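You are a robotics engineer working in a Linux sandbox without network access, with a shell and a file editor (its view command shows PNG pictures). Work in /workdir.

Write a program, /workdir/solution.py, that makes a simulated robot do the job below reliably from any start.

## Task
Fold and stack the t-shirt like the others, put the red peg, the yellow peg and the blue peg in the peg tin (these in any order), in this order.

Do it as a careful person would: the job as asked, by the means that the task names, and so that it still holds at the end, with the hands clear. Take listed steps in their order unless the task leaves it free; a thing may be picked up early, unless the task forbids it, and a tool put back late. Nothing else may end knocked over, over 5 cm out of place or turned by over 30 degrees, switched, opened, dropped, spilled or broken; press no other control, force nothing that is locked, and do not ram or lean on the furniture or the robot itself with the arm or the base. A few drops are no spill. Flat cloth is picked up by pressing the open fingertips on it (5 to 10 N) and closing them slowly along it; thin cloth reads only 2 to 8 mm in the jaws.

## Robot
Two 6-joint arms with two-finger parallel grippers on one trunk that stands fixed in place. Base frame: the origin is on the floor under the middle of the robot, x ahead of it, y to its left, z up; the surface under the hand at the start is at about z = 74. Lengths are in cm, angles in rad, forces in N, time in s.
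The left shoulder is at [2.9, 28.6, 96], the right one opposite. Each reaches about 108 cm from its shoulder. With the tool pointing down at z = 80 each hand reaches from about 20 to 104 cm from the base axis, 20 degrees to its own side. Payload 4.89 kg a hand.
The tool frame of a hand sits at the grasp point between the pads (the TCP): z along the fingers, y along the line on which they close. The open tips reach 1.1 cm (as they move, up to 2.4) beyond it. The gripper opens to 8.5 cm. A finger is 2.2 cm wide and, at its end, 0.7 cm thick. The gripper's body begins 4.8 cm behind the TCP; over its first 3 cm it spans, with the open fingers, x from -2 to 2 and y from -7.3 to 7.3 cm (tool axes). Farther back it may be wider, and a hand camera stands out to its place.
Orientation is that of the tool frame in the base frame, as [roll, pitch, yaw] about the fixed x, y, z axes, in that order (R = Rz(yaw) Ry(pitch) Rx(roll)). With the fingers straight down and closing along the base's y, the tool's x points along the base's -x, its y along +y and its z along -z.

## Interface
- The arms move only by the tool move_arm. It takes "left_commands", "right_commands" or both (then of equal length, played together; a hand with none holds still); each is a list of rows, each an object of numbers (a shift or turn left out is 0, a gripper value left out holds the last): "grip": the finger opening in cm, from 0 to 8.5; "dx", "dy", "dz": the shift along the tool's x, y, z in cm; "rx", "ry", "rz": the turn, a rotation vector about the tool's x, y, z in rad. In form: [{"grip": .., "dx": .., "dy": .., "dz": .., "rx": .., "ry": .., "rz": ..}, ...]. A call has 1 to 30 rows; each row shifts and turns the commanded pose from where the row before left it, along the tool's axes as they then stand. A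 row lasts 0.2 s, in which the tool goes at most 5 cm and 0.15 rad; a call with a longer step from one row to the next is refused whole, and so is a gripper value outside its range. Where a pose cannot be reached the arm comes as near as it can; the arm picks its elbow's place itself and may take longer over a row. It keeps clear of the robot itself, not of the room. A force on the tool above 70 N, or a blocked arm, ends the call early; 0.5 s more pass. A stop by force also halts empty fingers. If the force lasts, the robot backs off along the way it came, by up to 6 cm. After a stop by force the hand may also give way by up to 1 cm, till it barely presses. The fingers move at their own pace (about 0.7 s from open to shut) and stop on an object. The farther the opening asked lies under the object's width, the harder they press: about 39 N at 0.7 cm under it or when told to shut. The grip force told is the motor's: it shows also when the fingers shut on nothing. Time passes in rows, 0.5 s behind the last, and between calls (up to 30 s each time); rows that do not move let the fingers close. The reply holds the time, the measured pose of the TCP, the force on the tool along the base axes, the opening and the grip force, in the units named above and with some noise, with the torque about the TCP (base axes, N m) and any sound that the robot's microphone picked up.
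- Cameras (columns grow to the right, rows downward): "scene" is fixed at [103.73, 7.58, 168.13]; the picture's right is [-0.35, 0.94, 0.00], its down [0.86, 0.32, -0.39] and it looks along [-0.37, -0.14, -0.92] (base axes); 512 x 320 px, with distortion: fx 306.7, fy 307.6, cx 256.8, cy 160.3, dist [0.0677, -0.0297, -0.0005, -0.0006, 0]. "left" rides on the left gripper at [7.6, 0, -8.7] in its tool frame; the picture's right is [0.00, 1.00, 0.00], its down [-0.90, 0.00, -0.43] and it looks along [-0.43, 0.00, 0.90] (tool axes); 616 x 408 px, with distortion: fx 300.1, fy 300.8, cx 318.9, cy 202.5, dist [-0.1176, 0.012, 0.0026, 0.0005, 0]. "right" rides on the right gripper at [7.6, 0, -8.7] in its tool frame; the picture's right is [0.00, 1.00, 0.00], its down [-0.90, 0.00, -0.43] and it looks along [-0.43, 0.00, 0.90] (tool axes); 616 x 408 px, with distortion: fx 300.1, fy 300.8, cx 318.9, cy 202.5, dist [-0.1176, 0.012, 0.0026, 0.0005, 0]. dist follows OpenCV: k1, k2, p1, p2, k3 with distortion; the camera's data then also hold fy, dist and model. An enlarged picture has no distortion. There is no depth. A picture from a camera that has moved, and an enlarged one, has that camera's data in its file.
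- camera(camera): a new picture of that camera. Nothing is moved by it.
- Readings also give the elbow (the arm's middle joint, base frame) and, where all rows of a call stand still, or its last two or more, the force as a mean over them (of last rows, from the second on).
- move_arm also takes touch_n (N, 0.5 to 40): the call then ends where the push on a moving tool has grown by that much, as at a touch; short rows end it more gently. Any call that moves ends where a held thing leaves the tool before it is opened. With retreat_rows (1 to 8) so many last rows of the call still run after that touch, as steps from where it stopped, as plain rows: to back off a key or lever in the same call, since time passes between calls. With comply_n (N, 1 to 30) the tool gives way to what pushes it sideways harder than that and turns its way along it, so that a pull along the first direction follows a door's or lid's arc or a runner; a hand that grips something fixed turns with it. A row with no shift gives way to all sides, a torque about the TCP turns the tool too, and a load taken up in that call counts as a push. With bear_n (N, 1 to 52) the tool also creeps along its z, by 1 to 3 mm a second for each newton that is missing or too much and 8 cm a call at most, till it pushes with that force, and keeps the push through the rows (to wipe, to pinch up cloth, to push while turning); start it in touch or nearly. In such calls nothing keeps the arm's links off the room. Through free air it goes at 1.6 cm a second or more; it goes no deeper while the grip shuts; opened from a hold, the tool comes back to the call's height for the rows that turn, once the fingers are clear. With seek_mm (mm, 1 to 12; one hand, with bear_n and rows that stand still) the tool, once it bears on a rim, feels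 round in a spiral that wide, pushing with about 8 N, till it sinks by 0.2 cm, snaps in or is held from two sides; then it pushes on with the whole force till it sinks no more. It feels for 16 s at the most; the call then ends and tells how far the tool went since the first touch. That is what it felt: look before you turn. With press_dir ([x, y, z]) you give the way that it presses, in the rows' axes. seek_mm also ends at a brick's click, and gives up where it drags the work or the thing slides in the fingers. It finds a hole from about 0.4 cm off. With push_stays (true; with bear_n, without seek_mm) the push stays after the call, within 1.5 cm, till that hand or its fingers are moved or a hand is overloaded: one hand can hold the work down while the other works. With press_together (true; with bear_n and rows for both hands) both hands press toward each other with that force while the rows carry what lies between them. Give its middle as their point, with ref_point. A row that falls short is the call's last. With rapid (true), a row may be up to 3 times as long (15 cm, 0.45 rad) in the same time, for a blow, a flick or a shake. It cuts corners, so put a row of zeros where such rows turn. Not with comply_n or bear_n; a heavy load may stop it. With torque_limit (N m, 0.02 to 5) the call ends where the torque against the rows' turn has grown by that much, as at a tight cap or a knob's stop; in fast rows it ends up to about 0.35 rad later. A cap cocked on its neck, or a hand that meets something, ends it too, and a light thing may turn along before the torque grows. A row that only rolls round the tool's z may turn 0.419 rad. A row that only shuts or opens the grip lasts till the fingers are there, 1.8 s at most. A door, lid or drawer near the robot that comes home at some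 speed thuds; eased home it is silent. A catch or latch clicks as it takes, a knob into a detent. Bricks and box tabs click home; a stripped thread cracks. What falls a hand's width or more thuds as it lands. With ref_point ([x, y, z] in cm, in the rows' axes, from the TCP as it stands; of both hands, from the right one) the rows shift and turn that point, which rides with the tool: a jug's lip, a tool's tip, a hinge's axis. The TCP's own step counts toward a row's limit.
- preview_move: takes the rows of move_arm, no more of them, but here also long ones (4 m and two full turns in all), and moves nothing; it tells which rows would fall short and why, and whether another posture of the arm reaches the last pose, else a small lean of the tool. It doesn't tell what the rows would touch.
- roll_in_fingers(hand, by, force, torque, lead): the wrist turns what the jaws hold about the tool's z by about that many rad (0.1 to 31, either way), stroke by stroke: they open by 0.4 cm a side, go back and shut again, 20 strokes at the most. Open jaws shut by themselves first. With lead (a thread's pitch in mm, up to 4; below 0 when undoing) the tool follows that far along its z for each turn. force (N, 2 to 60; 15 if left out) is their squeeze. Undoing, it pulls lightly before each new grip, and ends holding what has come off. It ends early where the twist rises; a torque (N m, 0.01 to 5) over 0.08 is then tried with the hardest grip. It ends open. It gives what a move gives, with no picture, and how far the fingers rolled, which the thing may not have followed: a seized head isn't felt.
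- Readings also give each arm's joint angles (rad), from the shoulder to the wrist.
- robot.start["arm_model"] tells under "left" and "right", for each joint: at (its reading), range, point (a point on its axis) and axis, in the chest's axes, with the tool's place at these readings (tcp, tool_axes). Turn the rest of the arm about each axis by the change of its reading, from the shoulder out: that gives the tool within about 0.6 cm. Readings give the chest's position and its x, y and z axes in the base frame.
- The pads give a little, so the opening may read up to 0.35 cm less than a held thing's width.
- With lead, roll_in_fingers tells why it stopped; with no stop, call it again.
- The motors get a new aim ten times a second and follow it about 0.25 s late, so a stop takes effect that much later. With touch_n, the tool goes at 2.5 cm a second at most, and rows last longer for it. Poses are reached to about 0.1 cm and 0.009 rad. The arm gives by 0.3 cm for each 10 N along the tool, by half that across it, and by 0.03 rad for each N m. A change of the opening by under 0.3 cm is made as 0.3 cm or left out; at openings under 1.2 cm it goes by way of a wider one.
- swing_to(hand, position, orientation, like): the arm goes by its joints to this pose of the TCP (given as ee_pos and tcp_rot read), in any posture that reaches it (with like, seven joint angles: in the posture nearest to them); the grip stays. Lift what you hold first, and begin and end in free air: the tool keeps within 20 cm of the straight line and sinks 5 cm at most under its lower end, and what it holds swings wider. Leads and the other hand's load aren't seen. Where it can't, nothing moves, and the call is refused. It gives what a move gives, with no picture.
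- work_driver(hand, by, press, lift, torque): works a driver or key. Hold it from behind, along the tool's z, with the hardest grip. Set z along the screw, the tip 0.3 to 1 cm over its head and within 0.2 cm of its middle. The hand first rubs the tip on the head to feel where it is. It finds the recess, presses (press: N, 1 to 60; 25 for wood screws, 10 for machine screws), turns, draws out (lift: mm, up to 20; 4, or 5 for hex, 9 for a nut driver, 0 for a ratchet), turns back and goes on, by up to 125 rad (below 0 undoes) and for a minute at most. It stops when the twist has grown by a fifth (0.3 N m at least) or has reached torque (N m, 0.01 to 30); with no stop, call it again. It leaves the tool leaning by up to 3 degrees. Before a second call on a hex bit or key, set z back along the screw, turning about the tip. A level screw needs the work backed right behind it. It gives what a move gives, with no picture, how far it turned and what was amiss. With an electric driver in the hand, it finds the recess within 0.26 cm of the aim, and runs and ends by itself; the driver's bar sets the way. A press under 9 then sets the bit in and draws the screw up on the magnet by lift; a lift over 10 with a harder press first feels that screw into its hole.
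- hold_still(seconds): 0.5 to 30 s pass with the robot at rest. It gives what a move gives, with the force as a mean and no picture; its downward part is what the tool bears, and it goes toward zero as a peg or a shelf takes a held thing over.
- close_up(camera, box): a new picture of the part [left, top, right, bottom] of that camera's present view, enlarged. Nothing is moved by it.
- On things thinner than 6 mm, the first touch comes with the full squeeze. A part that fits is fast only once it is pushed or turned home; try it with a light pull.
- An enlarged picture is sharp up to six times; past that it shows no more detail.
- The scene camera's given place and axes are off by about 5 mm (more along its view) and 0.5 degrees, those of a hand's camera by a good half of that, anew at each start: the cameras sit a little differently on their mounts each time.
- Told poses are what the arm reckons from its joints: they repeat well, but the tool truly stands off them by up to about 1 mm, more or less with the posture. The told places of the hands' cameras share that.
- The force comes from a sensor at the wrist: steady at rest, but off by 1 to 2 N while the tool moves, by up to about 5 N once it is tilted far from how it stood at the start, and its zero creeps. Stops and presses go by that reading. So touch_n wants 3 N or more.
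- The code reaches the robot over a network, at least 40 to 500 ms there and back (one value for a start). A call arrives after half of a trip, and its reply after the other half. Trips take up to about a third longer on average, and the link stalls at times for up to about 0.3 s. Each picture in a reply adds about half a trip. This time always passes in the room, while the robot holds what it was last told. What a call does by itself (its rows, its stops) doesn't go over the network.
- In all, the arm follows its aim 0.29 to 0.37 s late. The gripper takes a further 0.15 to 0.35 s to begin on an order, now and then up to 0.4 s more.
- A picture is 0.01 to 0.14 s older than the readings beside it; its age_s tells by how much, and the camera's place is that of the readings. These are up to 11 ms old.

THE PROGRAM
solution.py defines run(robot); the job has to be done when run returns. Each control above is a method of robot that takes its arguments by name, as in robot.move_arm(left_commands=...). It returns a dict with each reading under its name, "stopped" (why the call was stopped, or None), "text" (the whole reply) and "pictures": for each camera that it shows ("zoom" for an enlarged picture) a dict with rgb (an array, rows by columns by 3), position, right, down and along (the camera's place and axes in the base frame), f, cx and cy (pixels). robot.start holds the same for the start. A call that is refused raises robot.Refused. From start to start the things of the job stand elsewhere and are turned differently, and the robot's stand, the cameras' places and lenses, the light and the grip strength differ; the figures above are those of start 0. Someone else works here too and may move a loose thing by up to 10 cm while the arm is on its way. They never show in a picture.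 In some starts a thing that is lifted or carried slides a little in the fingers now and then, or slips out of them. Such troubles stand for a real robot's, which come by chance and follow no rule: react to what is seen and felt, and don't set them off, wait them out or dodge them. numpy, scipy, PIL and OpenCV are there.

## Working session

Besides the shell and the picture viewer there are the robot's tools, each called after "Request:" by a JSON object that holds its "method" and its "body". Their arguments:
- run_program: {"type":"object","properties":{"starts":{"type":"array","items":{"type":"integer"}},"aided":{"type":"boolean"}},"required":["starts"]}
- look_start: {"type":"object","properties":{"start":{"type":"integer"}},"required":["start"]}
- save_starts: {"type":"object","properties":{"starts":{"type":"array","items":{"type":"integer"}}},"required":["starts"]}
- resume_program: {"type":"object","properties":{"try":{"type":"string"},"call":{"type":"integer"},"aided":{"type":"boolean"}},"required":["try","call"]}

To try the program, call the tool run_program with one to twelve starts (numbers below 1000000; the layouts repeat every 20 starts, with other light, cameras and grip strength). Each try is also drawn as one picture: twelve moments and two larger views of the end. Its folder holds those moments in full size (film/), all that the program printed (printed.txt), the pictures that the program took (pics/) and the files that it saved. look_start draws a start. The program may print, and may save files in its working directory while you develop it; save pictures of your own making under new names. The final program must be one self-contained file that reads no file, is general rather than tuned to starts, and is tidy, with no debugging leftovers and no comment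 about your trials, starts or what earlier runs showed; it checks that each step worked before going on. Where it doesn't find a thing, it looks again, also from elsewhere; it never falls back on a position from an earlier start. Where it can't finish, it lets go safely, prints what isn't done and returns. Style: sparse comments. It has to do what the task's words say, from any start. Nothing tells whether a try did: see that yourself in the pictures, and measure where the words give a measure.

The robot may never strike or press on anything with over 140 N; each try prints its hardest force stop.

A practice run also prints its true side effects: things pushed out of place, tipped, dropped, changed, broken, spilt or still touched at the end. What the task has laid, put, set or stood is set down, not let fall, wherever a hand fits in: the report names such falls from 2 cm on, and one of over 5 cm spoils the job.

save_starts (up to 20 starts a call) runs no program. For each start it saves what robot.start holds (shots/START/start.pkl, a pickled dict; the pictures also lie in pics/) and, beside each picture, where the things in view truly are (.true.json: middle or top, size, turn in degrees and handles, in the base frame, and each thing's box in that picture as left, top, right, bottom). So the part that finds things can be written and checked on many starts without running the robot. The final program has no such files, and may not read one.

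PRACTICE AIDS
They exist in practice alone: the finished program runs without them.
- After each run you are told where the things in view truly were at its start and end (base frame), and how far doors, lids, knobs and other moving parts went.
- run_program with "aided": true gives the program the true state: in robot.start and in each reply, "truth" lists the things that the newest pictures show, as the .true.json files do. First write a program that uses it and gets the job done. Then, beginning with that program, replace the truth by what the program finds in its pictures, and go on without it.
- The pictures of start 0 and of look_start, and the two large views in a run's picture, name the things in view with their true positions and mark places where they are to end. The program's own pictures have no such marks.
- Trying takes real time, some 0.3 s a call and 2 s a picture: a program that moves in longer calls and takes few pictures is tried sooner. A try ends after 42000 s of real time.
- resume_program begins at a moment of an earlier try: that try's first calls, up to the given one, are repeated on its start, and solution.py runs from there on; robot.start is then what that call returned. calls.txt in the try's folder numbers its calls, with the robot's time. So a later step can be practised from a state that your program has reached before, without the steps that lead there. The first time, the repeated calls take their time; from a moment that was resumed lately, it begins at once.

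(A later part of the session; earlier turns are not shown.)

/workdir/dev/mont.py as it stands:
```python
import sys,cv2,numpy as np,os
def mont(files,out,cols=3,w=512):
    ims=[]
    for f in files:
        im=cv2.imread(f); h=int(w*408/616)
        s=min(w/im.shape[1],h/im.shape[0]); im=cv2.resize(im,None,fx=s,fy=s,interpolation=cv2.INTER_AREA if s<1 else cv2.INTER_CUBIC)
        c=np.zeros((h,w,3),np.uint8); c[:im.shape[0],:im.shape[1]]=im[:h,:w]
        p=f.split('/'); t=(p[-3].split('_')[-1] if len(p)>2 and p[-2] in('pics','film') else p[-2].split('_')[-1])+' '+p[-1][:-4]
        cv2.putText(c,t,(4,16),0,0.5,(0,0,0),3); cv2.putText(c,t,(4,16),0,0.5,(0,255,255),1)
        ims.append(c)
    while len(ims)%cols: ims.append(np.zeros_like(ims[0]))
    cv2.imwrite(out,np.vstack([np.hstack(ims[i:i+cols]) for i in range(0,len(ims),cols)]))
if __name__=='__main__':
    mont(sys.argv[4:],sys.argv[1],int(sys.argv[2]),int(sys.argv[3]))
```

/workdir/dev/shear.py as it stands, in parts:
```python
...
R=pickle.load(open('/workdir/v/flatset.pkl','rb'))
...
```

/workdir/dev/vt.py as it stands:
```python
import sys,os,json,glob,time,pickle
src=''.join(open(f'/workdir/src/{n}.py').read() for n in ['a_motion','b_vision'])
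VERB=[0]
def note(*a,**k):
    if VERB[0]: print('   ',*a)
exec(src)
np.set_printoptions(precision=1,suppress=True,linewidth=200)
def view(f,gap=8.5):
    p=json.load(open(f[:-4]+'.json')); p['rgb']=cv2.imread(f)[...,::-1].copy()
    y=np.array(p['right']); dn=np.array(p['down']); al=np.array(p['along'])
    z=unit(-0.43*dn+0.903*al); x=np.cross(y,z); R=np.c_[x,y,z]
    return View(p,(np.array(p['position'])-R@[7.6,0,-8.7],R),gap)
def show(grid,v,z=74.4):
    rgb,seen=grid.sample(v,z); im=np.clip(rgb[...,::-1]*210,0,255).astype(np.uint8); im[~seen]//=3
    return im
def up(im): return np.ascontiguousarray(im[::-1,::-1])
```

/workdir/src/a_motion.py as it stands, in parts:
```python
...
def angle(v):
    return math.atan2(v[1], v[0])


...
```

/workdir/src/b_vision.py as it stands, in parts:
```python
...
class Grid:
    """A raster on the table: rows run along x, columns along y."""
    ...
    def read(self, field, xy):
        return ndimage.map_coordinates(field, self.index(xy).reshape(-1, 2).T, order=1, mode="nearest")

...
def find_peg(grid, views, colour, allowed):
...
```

View /workdir/runs/022_start409/film.png

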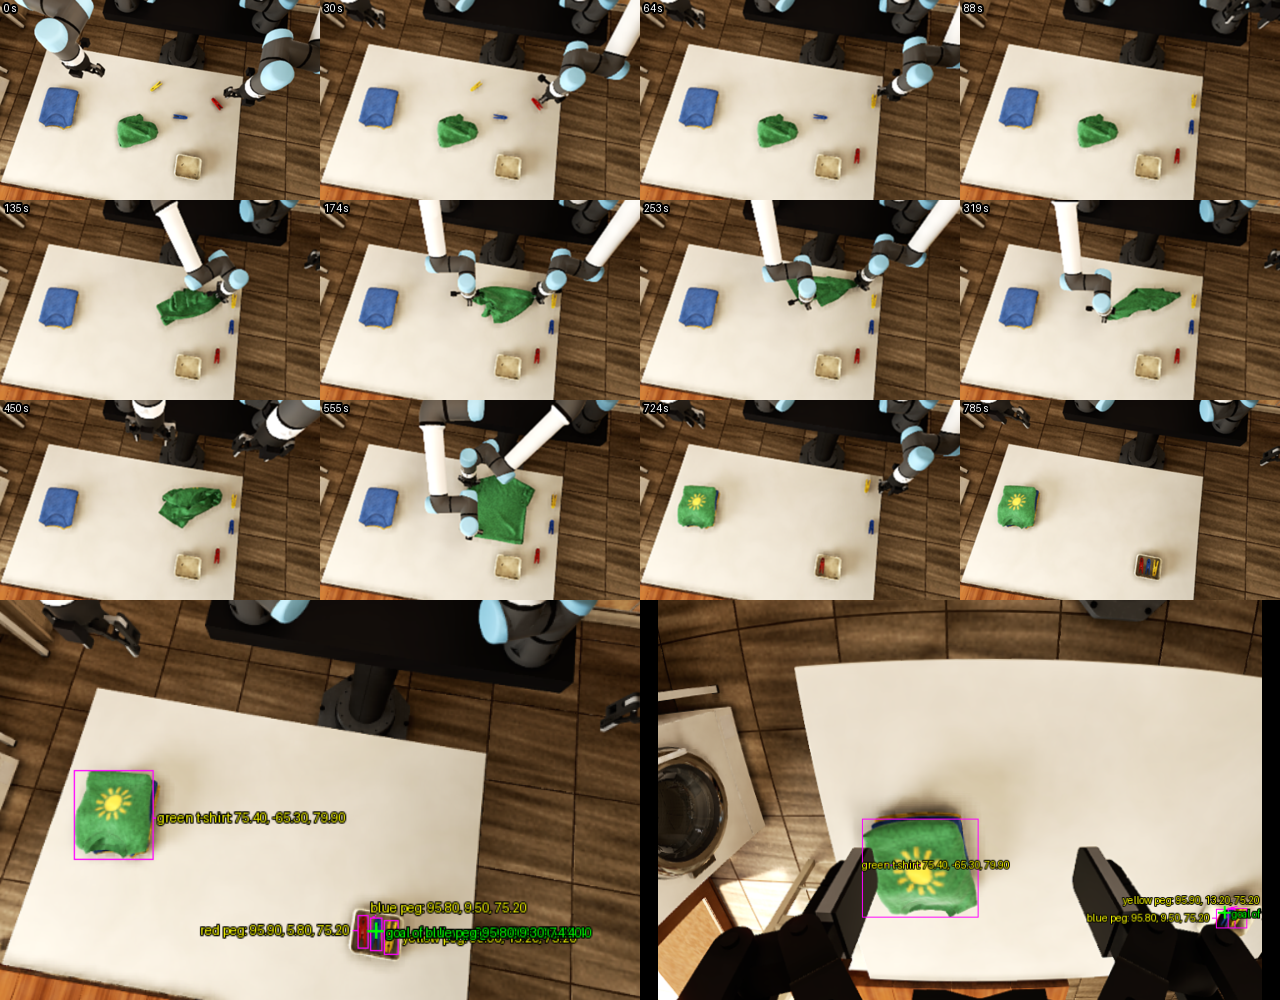

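View /workdir/runs/022_start418/film.png

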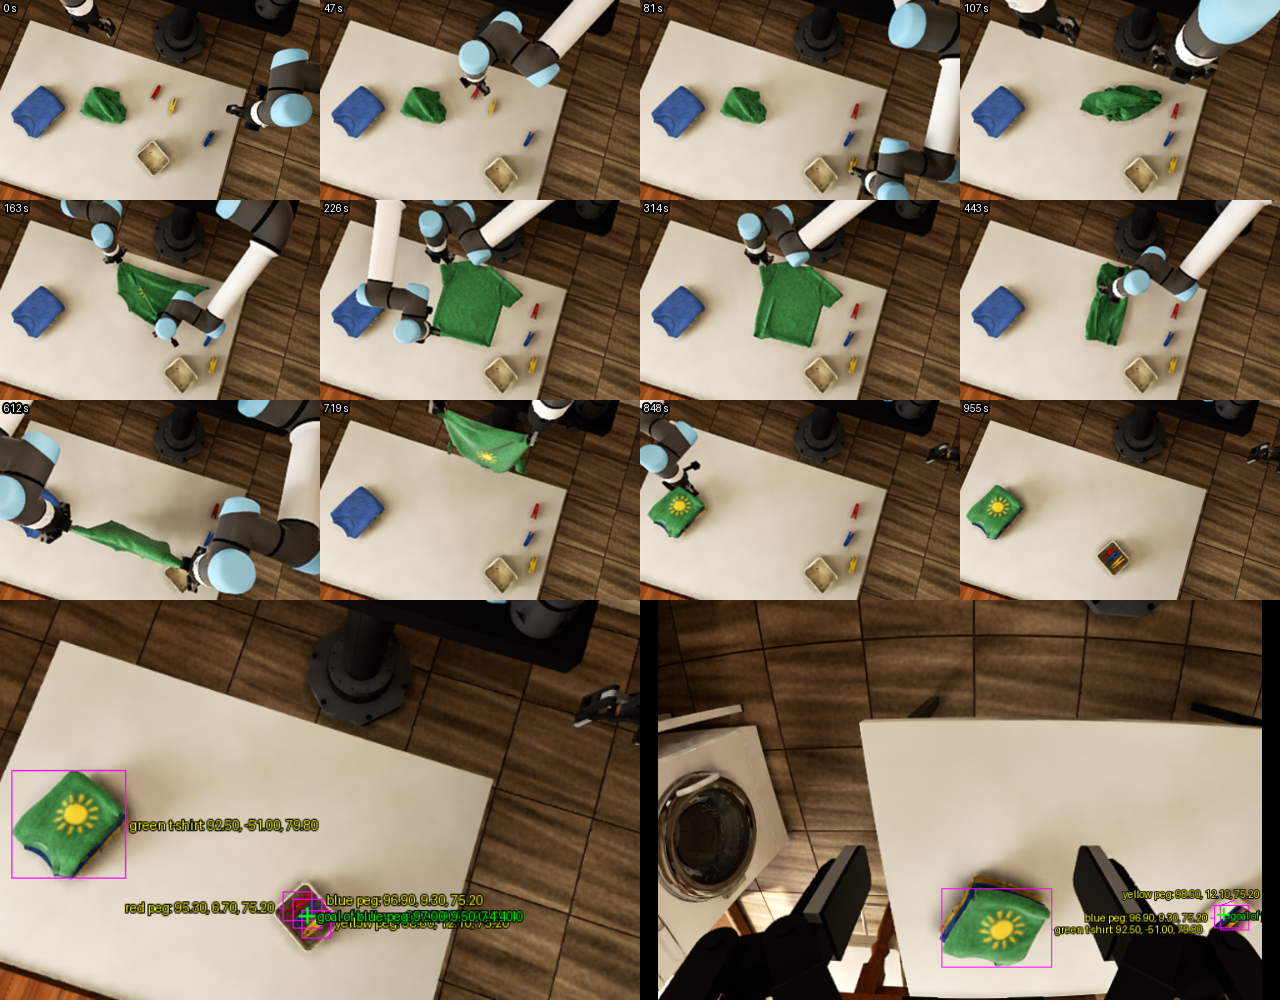

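```bash
cd /workdir; R=runs/022_start; python3 dev/mont.py v/a.png 4 460 ${R}402/pics/{199,201,209,214}_left.png ${R}407/pics/{182,184,192,197}_left.png ${R}409/pics/{332,334,342,347}_left.png ${R}419/pics/{221,223,231,236}_left.png ${R}411/pics/{032,041,043}_right.png ${R}411/pics/056_left.png; python3 - <<'E'
exec(open('/workdir/dev/vt.py').read())
for s,c,ns in ((402,'red',('201_left','214_left')),(407,'red',('184_left','197_left')),(409,'yellow',('334_left','347_left')),(419,'yellow',('223_left','236_left')),(411,'red',('032_right','041_right','043_right'))):
    for n in ns:
        v=view(f'/workdir/runs/022_start{s}/pics/{n}.png'); tcp,R=v.tool; at=(tcp+(74-tcp[2])/R[2,2]*R[:,2])[:2]
        p=find_peg(Grid(at,19,.2),[v],c,lambda xy:True); print(s,n,c,at,None if p is None else (p.centre,round(math.degrees(angle(p.axis)))))
E
for s in 402 407 409 419; do echo $s; tail -75 runs/022_start$s/calls.txt | awk '{printf "%s:%.1f%s ", $1,$2-t,substr($4,1,1); t=$2} END{print ""}'; done
```

```text
402 201_left red [76.7 33.4] (array([76.8, 33.5]), -179)
402 214_left red [81.9 35.5] (array([81.8, 35.5]), -180)
407 184_left red [73.5 41.7] (array([73.6, 41.6]), 94)
407 197_left red [69.9 32.5] (array([69.8, 32.7]), 93)
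409 334_left yellow [55.6 30.6] (array([55.7, 30.7]), 178)
409 347_left yellow [47.  26.3] (array([47.2, 26.1]), 176)
419 223_left yellow [56.7 33. ] (array([57. , 32.7]), 179)
419 236_left yellow [55.6 24.8] (array([56. , 24.7]), 180)
411 032_right red [ 87.6 -11. ] (array([ 87.8, -11.1]), 144)
411 041_right red [ 87.6 -11. ] (array([ 87.9, -19.5]), 151)
411 043_right red [ 87.9 -19.4] (array([ 87.9, -19.5]), 151)
402
141:311.4m 142:0.2c 143:2.7m 144:2.3m 145:3.0m 146:2.9m 147:2.8m 148:0.3c 149:2.6m 150:0.3c 151:3.2m 152:1.4m 153:2.6m 154:1.8m 155:1.8m 156:1.1m 157:1.5m 158:2.9m 159:2.1m 160:0.3c 161:2.5m 162:0.2c 163:1.3c 164:1.9m 165:0.4c 166:2.0m 167:1.6m 168:2.2m 169:1.8m 170:2.8m 171:2.4m 172:0.6c 173:1.3c 174:1.9m 175:0.3c 176:1.7m 177:0.3c 178:2.0m 179:1.7m 180:2.2m 181:1.8m 182:2.6m 183:1.2m 184:3.1m 185:2.5m 186:2.2m 187:0.3c 188:1.3c 189:2.2m 190:0.3c 191:2.3m 192:1.6m 193:2.2m 194:1.8m 195:4.7m 196:1.3m 197:3.1m 198:2.2m 199:2.3m 200:0.3c 201:1.4c 202:1.9m 203:0.3c 204:2.0m 205:1.6m 206:2.1m 207:1.6m 208:3.0m 209:1.2m 210:3.2m 211:2.6m 212:2.2m 213:0.4c 214:1.3c 215:2.1m 
407
128:256.9m 129:0.1c 130:1.9m 131:1.2m 132:2.8m 133:5.5m 134:1.8m 135:0.1c 136:1.9m 137:0.1c 138:2.6m 139:1.2m 140:2.4m 141:1.6m 142:1.8m 143:1.0m 144:1.4m 145:2.4m 146:1.9m 147:0.2c 148:2.1m 149:0.1c 150:1.0c 151:1.5m 152:0.1c 153:1.9m 154:1.4m 155:2.0m 156:1.6m 157:2.4m 158:1.8m 159:0.1c 160:1.0c 161:1.6m 162:0.2c 163:1.4m 164:0.0c 165:2.4m 166:1.4m 167:2.0m 168:1.4m 169:4.2m 170:1.0m 171:3.0m 172:2.2m 173:2.0m 174:0.1c 175:0.9c 176:2.0m 177:0.1c 178:1.7m 179:1.4m 180:2.0m 181:1.6m 182:3.2m 183:1.0m 184:3.0m 185:2.2m 186:1.9m 187:0.1c 188:1.0c 189:2.6m 190:0.1c 191:1.8m 192:1.4m 193:2.0m 194:1.6m 195:2.5m 196:1.0m 197:3.1m 198:2.5m 199:1.9m 200:0.1c 201:1.0c 202:2.8m 
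409
249:634.8c 250:2.3m 251:1.5m 252:3.0m 253:4.9m 254:4.7m 255:2.7m 256:0.4c 257:1.9m 258:1.4m 259:3.2m 260:4.0m 261:1.9m 262:0.4c 263:2.1m 264:1.4m 265:3.1m 266:3.3m 267:1.9m 268:0.4c 269:2.8m 270:0.3c 271:1.3c 272:1.9m 273:0.4c 274:2.4m 275:1.9m 276:2.2m 277:1.9m 278:3.5m 279:1.3m 280:3.3m 281:3.4m 282:2.3m 283:0.4c 284:1.4c 285:2.3m 286:0.5c 287:2.6m 288:1.7m 289:2.2m 290:1.9m 291:3.1m 292:2.2m 293:0.5c 294:1.2c 295:2.4m 296:0.4c 297:1.7m 298:0.4c 299:2.5m 300:1.7m 301:2.3m 302:2.1m 303:3.8m 304:1.3m 305:3.3m 306:2.7m 307:2.4m 308:0.4c 309:1.4c 310:2.2m 311:0.4c 312:2.4m 313:1.7m 314:2.3m 315:1.9m 316:3.1m 317:1.3m 318:3.2m 319:2.8m 320:2.3m 321:0.5c 322:1.2c 323:2.7m 
419
151:300.2m 152:0.1c 153:1.5m 154:1.1m 155:2.7m 156:4.1m 157:1.6m 158:0.1c 159:2.0m 160:0.1c 161:2.6m 162:1.1m 163:2.3m 164:1.5m 165:1.7m 166:0.9m 167:1.3m 168:2.1m 169:1.9m 170:0.1c 171:2.0m 172:0.0c 173:1.0c 174:1.5m 175:0.0c 176:1.6m 177:1.3m 178:2.2m 179:1.5m 180:2.0m 181:1.0m 182:2.8m 183:2.2m 184:1.8m 185:0.0c 186:1.0c 187:1.9m 188:0.0c 189:1.8m 190:1.3m 191:1.9m 192:1.5m 193:2.5m 194:2.0m 195:0.1c 196:0.9c 197:1.8m 198:0.1c 199:1.1m 200:0.1c 201:1.8m 202:1.3m 203:1.9m 204:1.3m 205:3.1m 206:0.9m 207:3.1m 208:2.1m 209:1.7m 210:0.1c 211:0.9c 212:1.7m 213:0.1c 214:1.7m 215:1.3m 216:1.9m 217:1.5m 218:2.5m 219:0.9m 220:3.1m 221:2.1m 222:1.7m 223:0.1c 224:1.0c 225:2.7m 
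```

View /workdir/v/a.png

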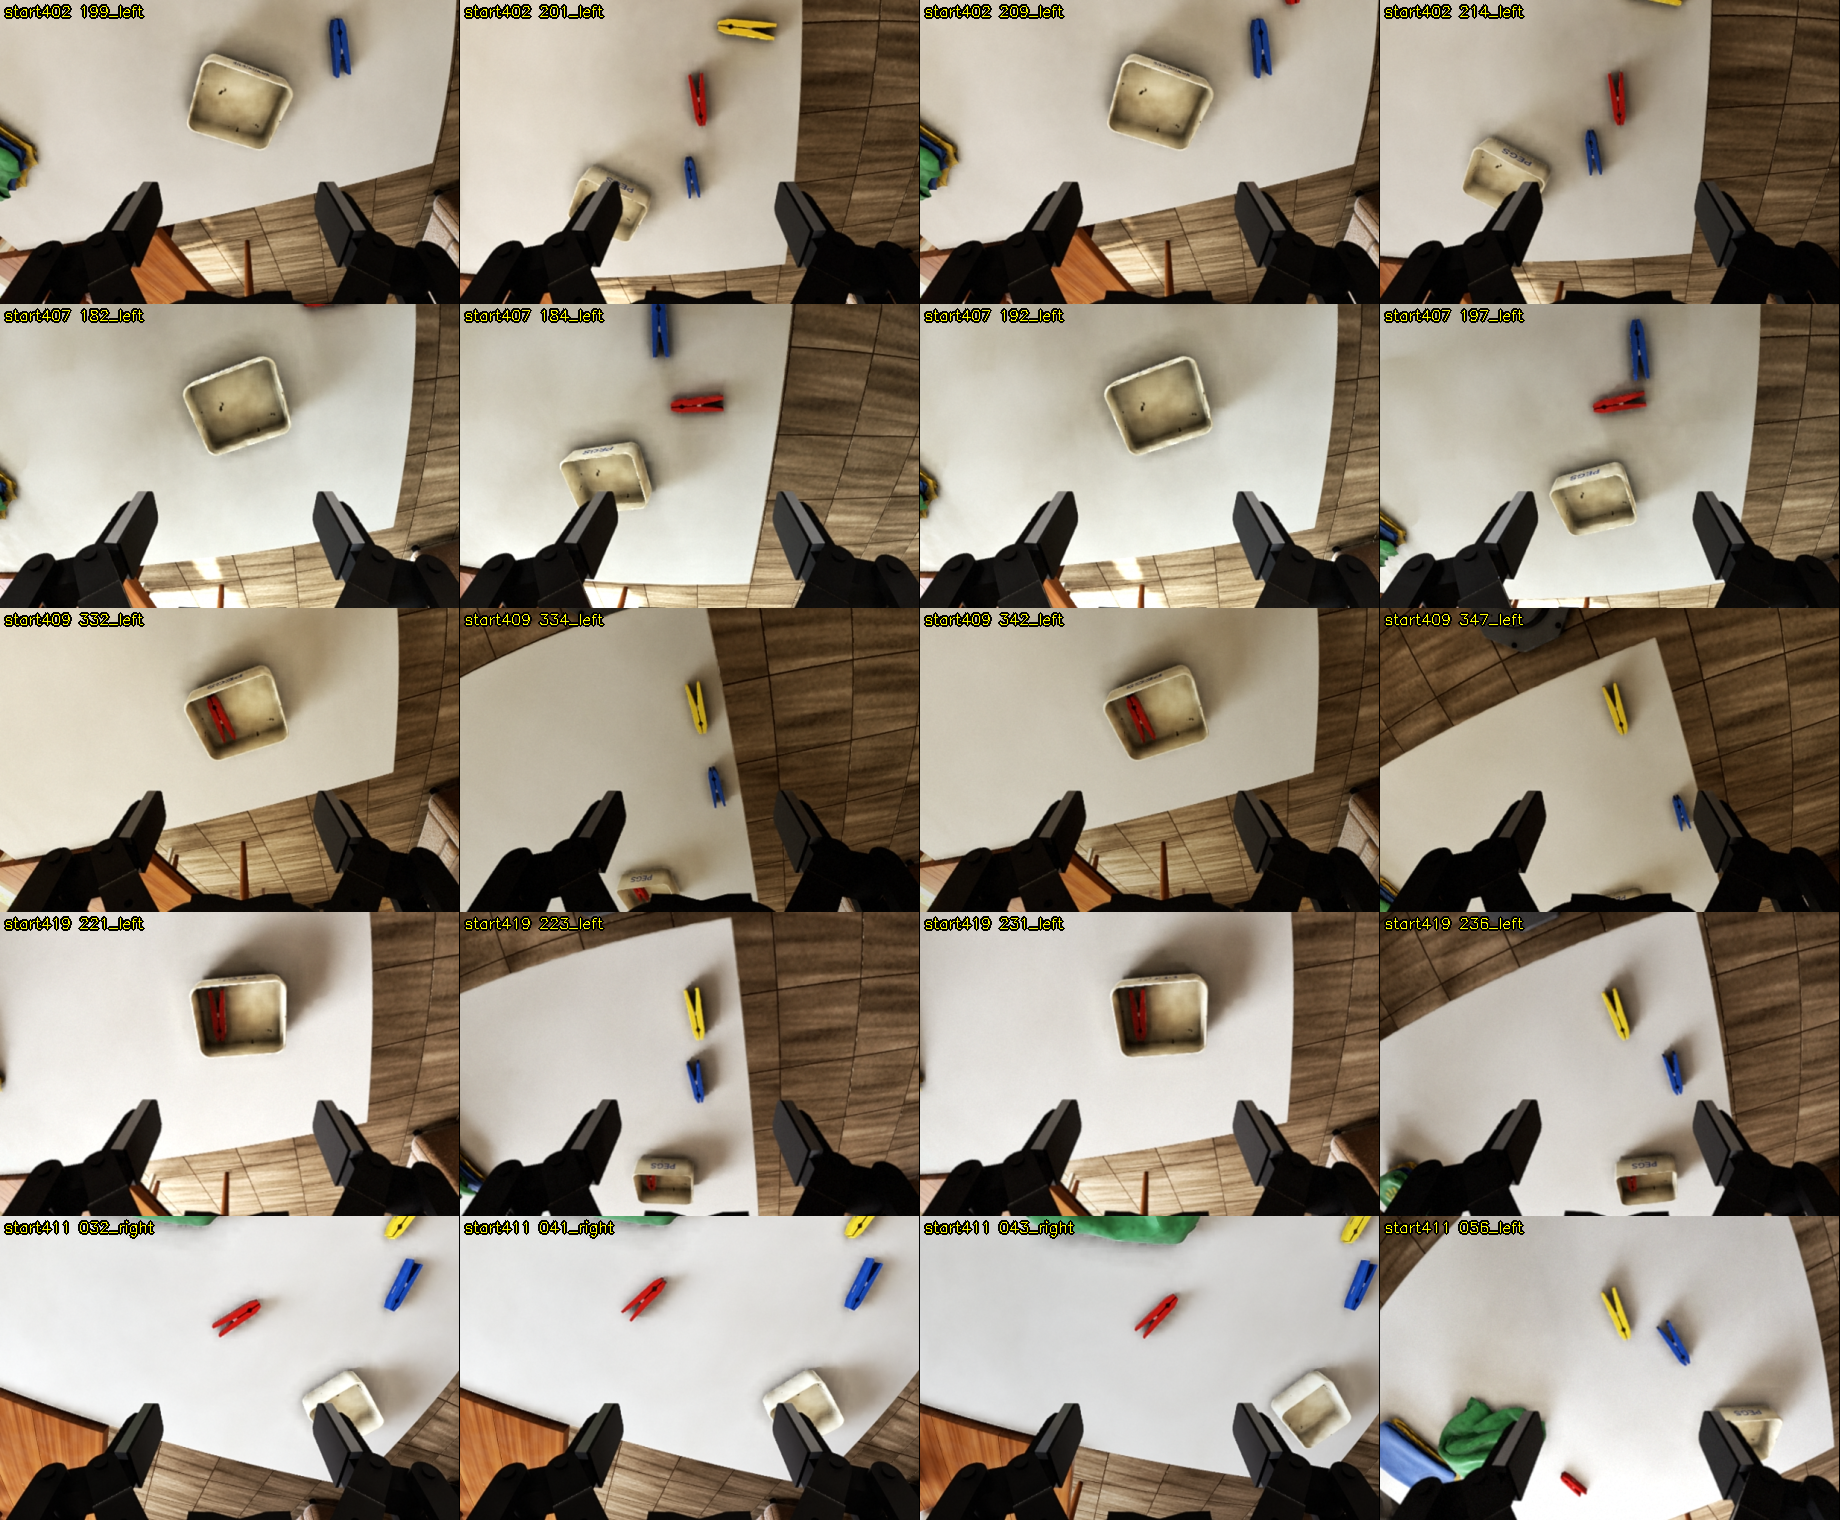

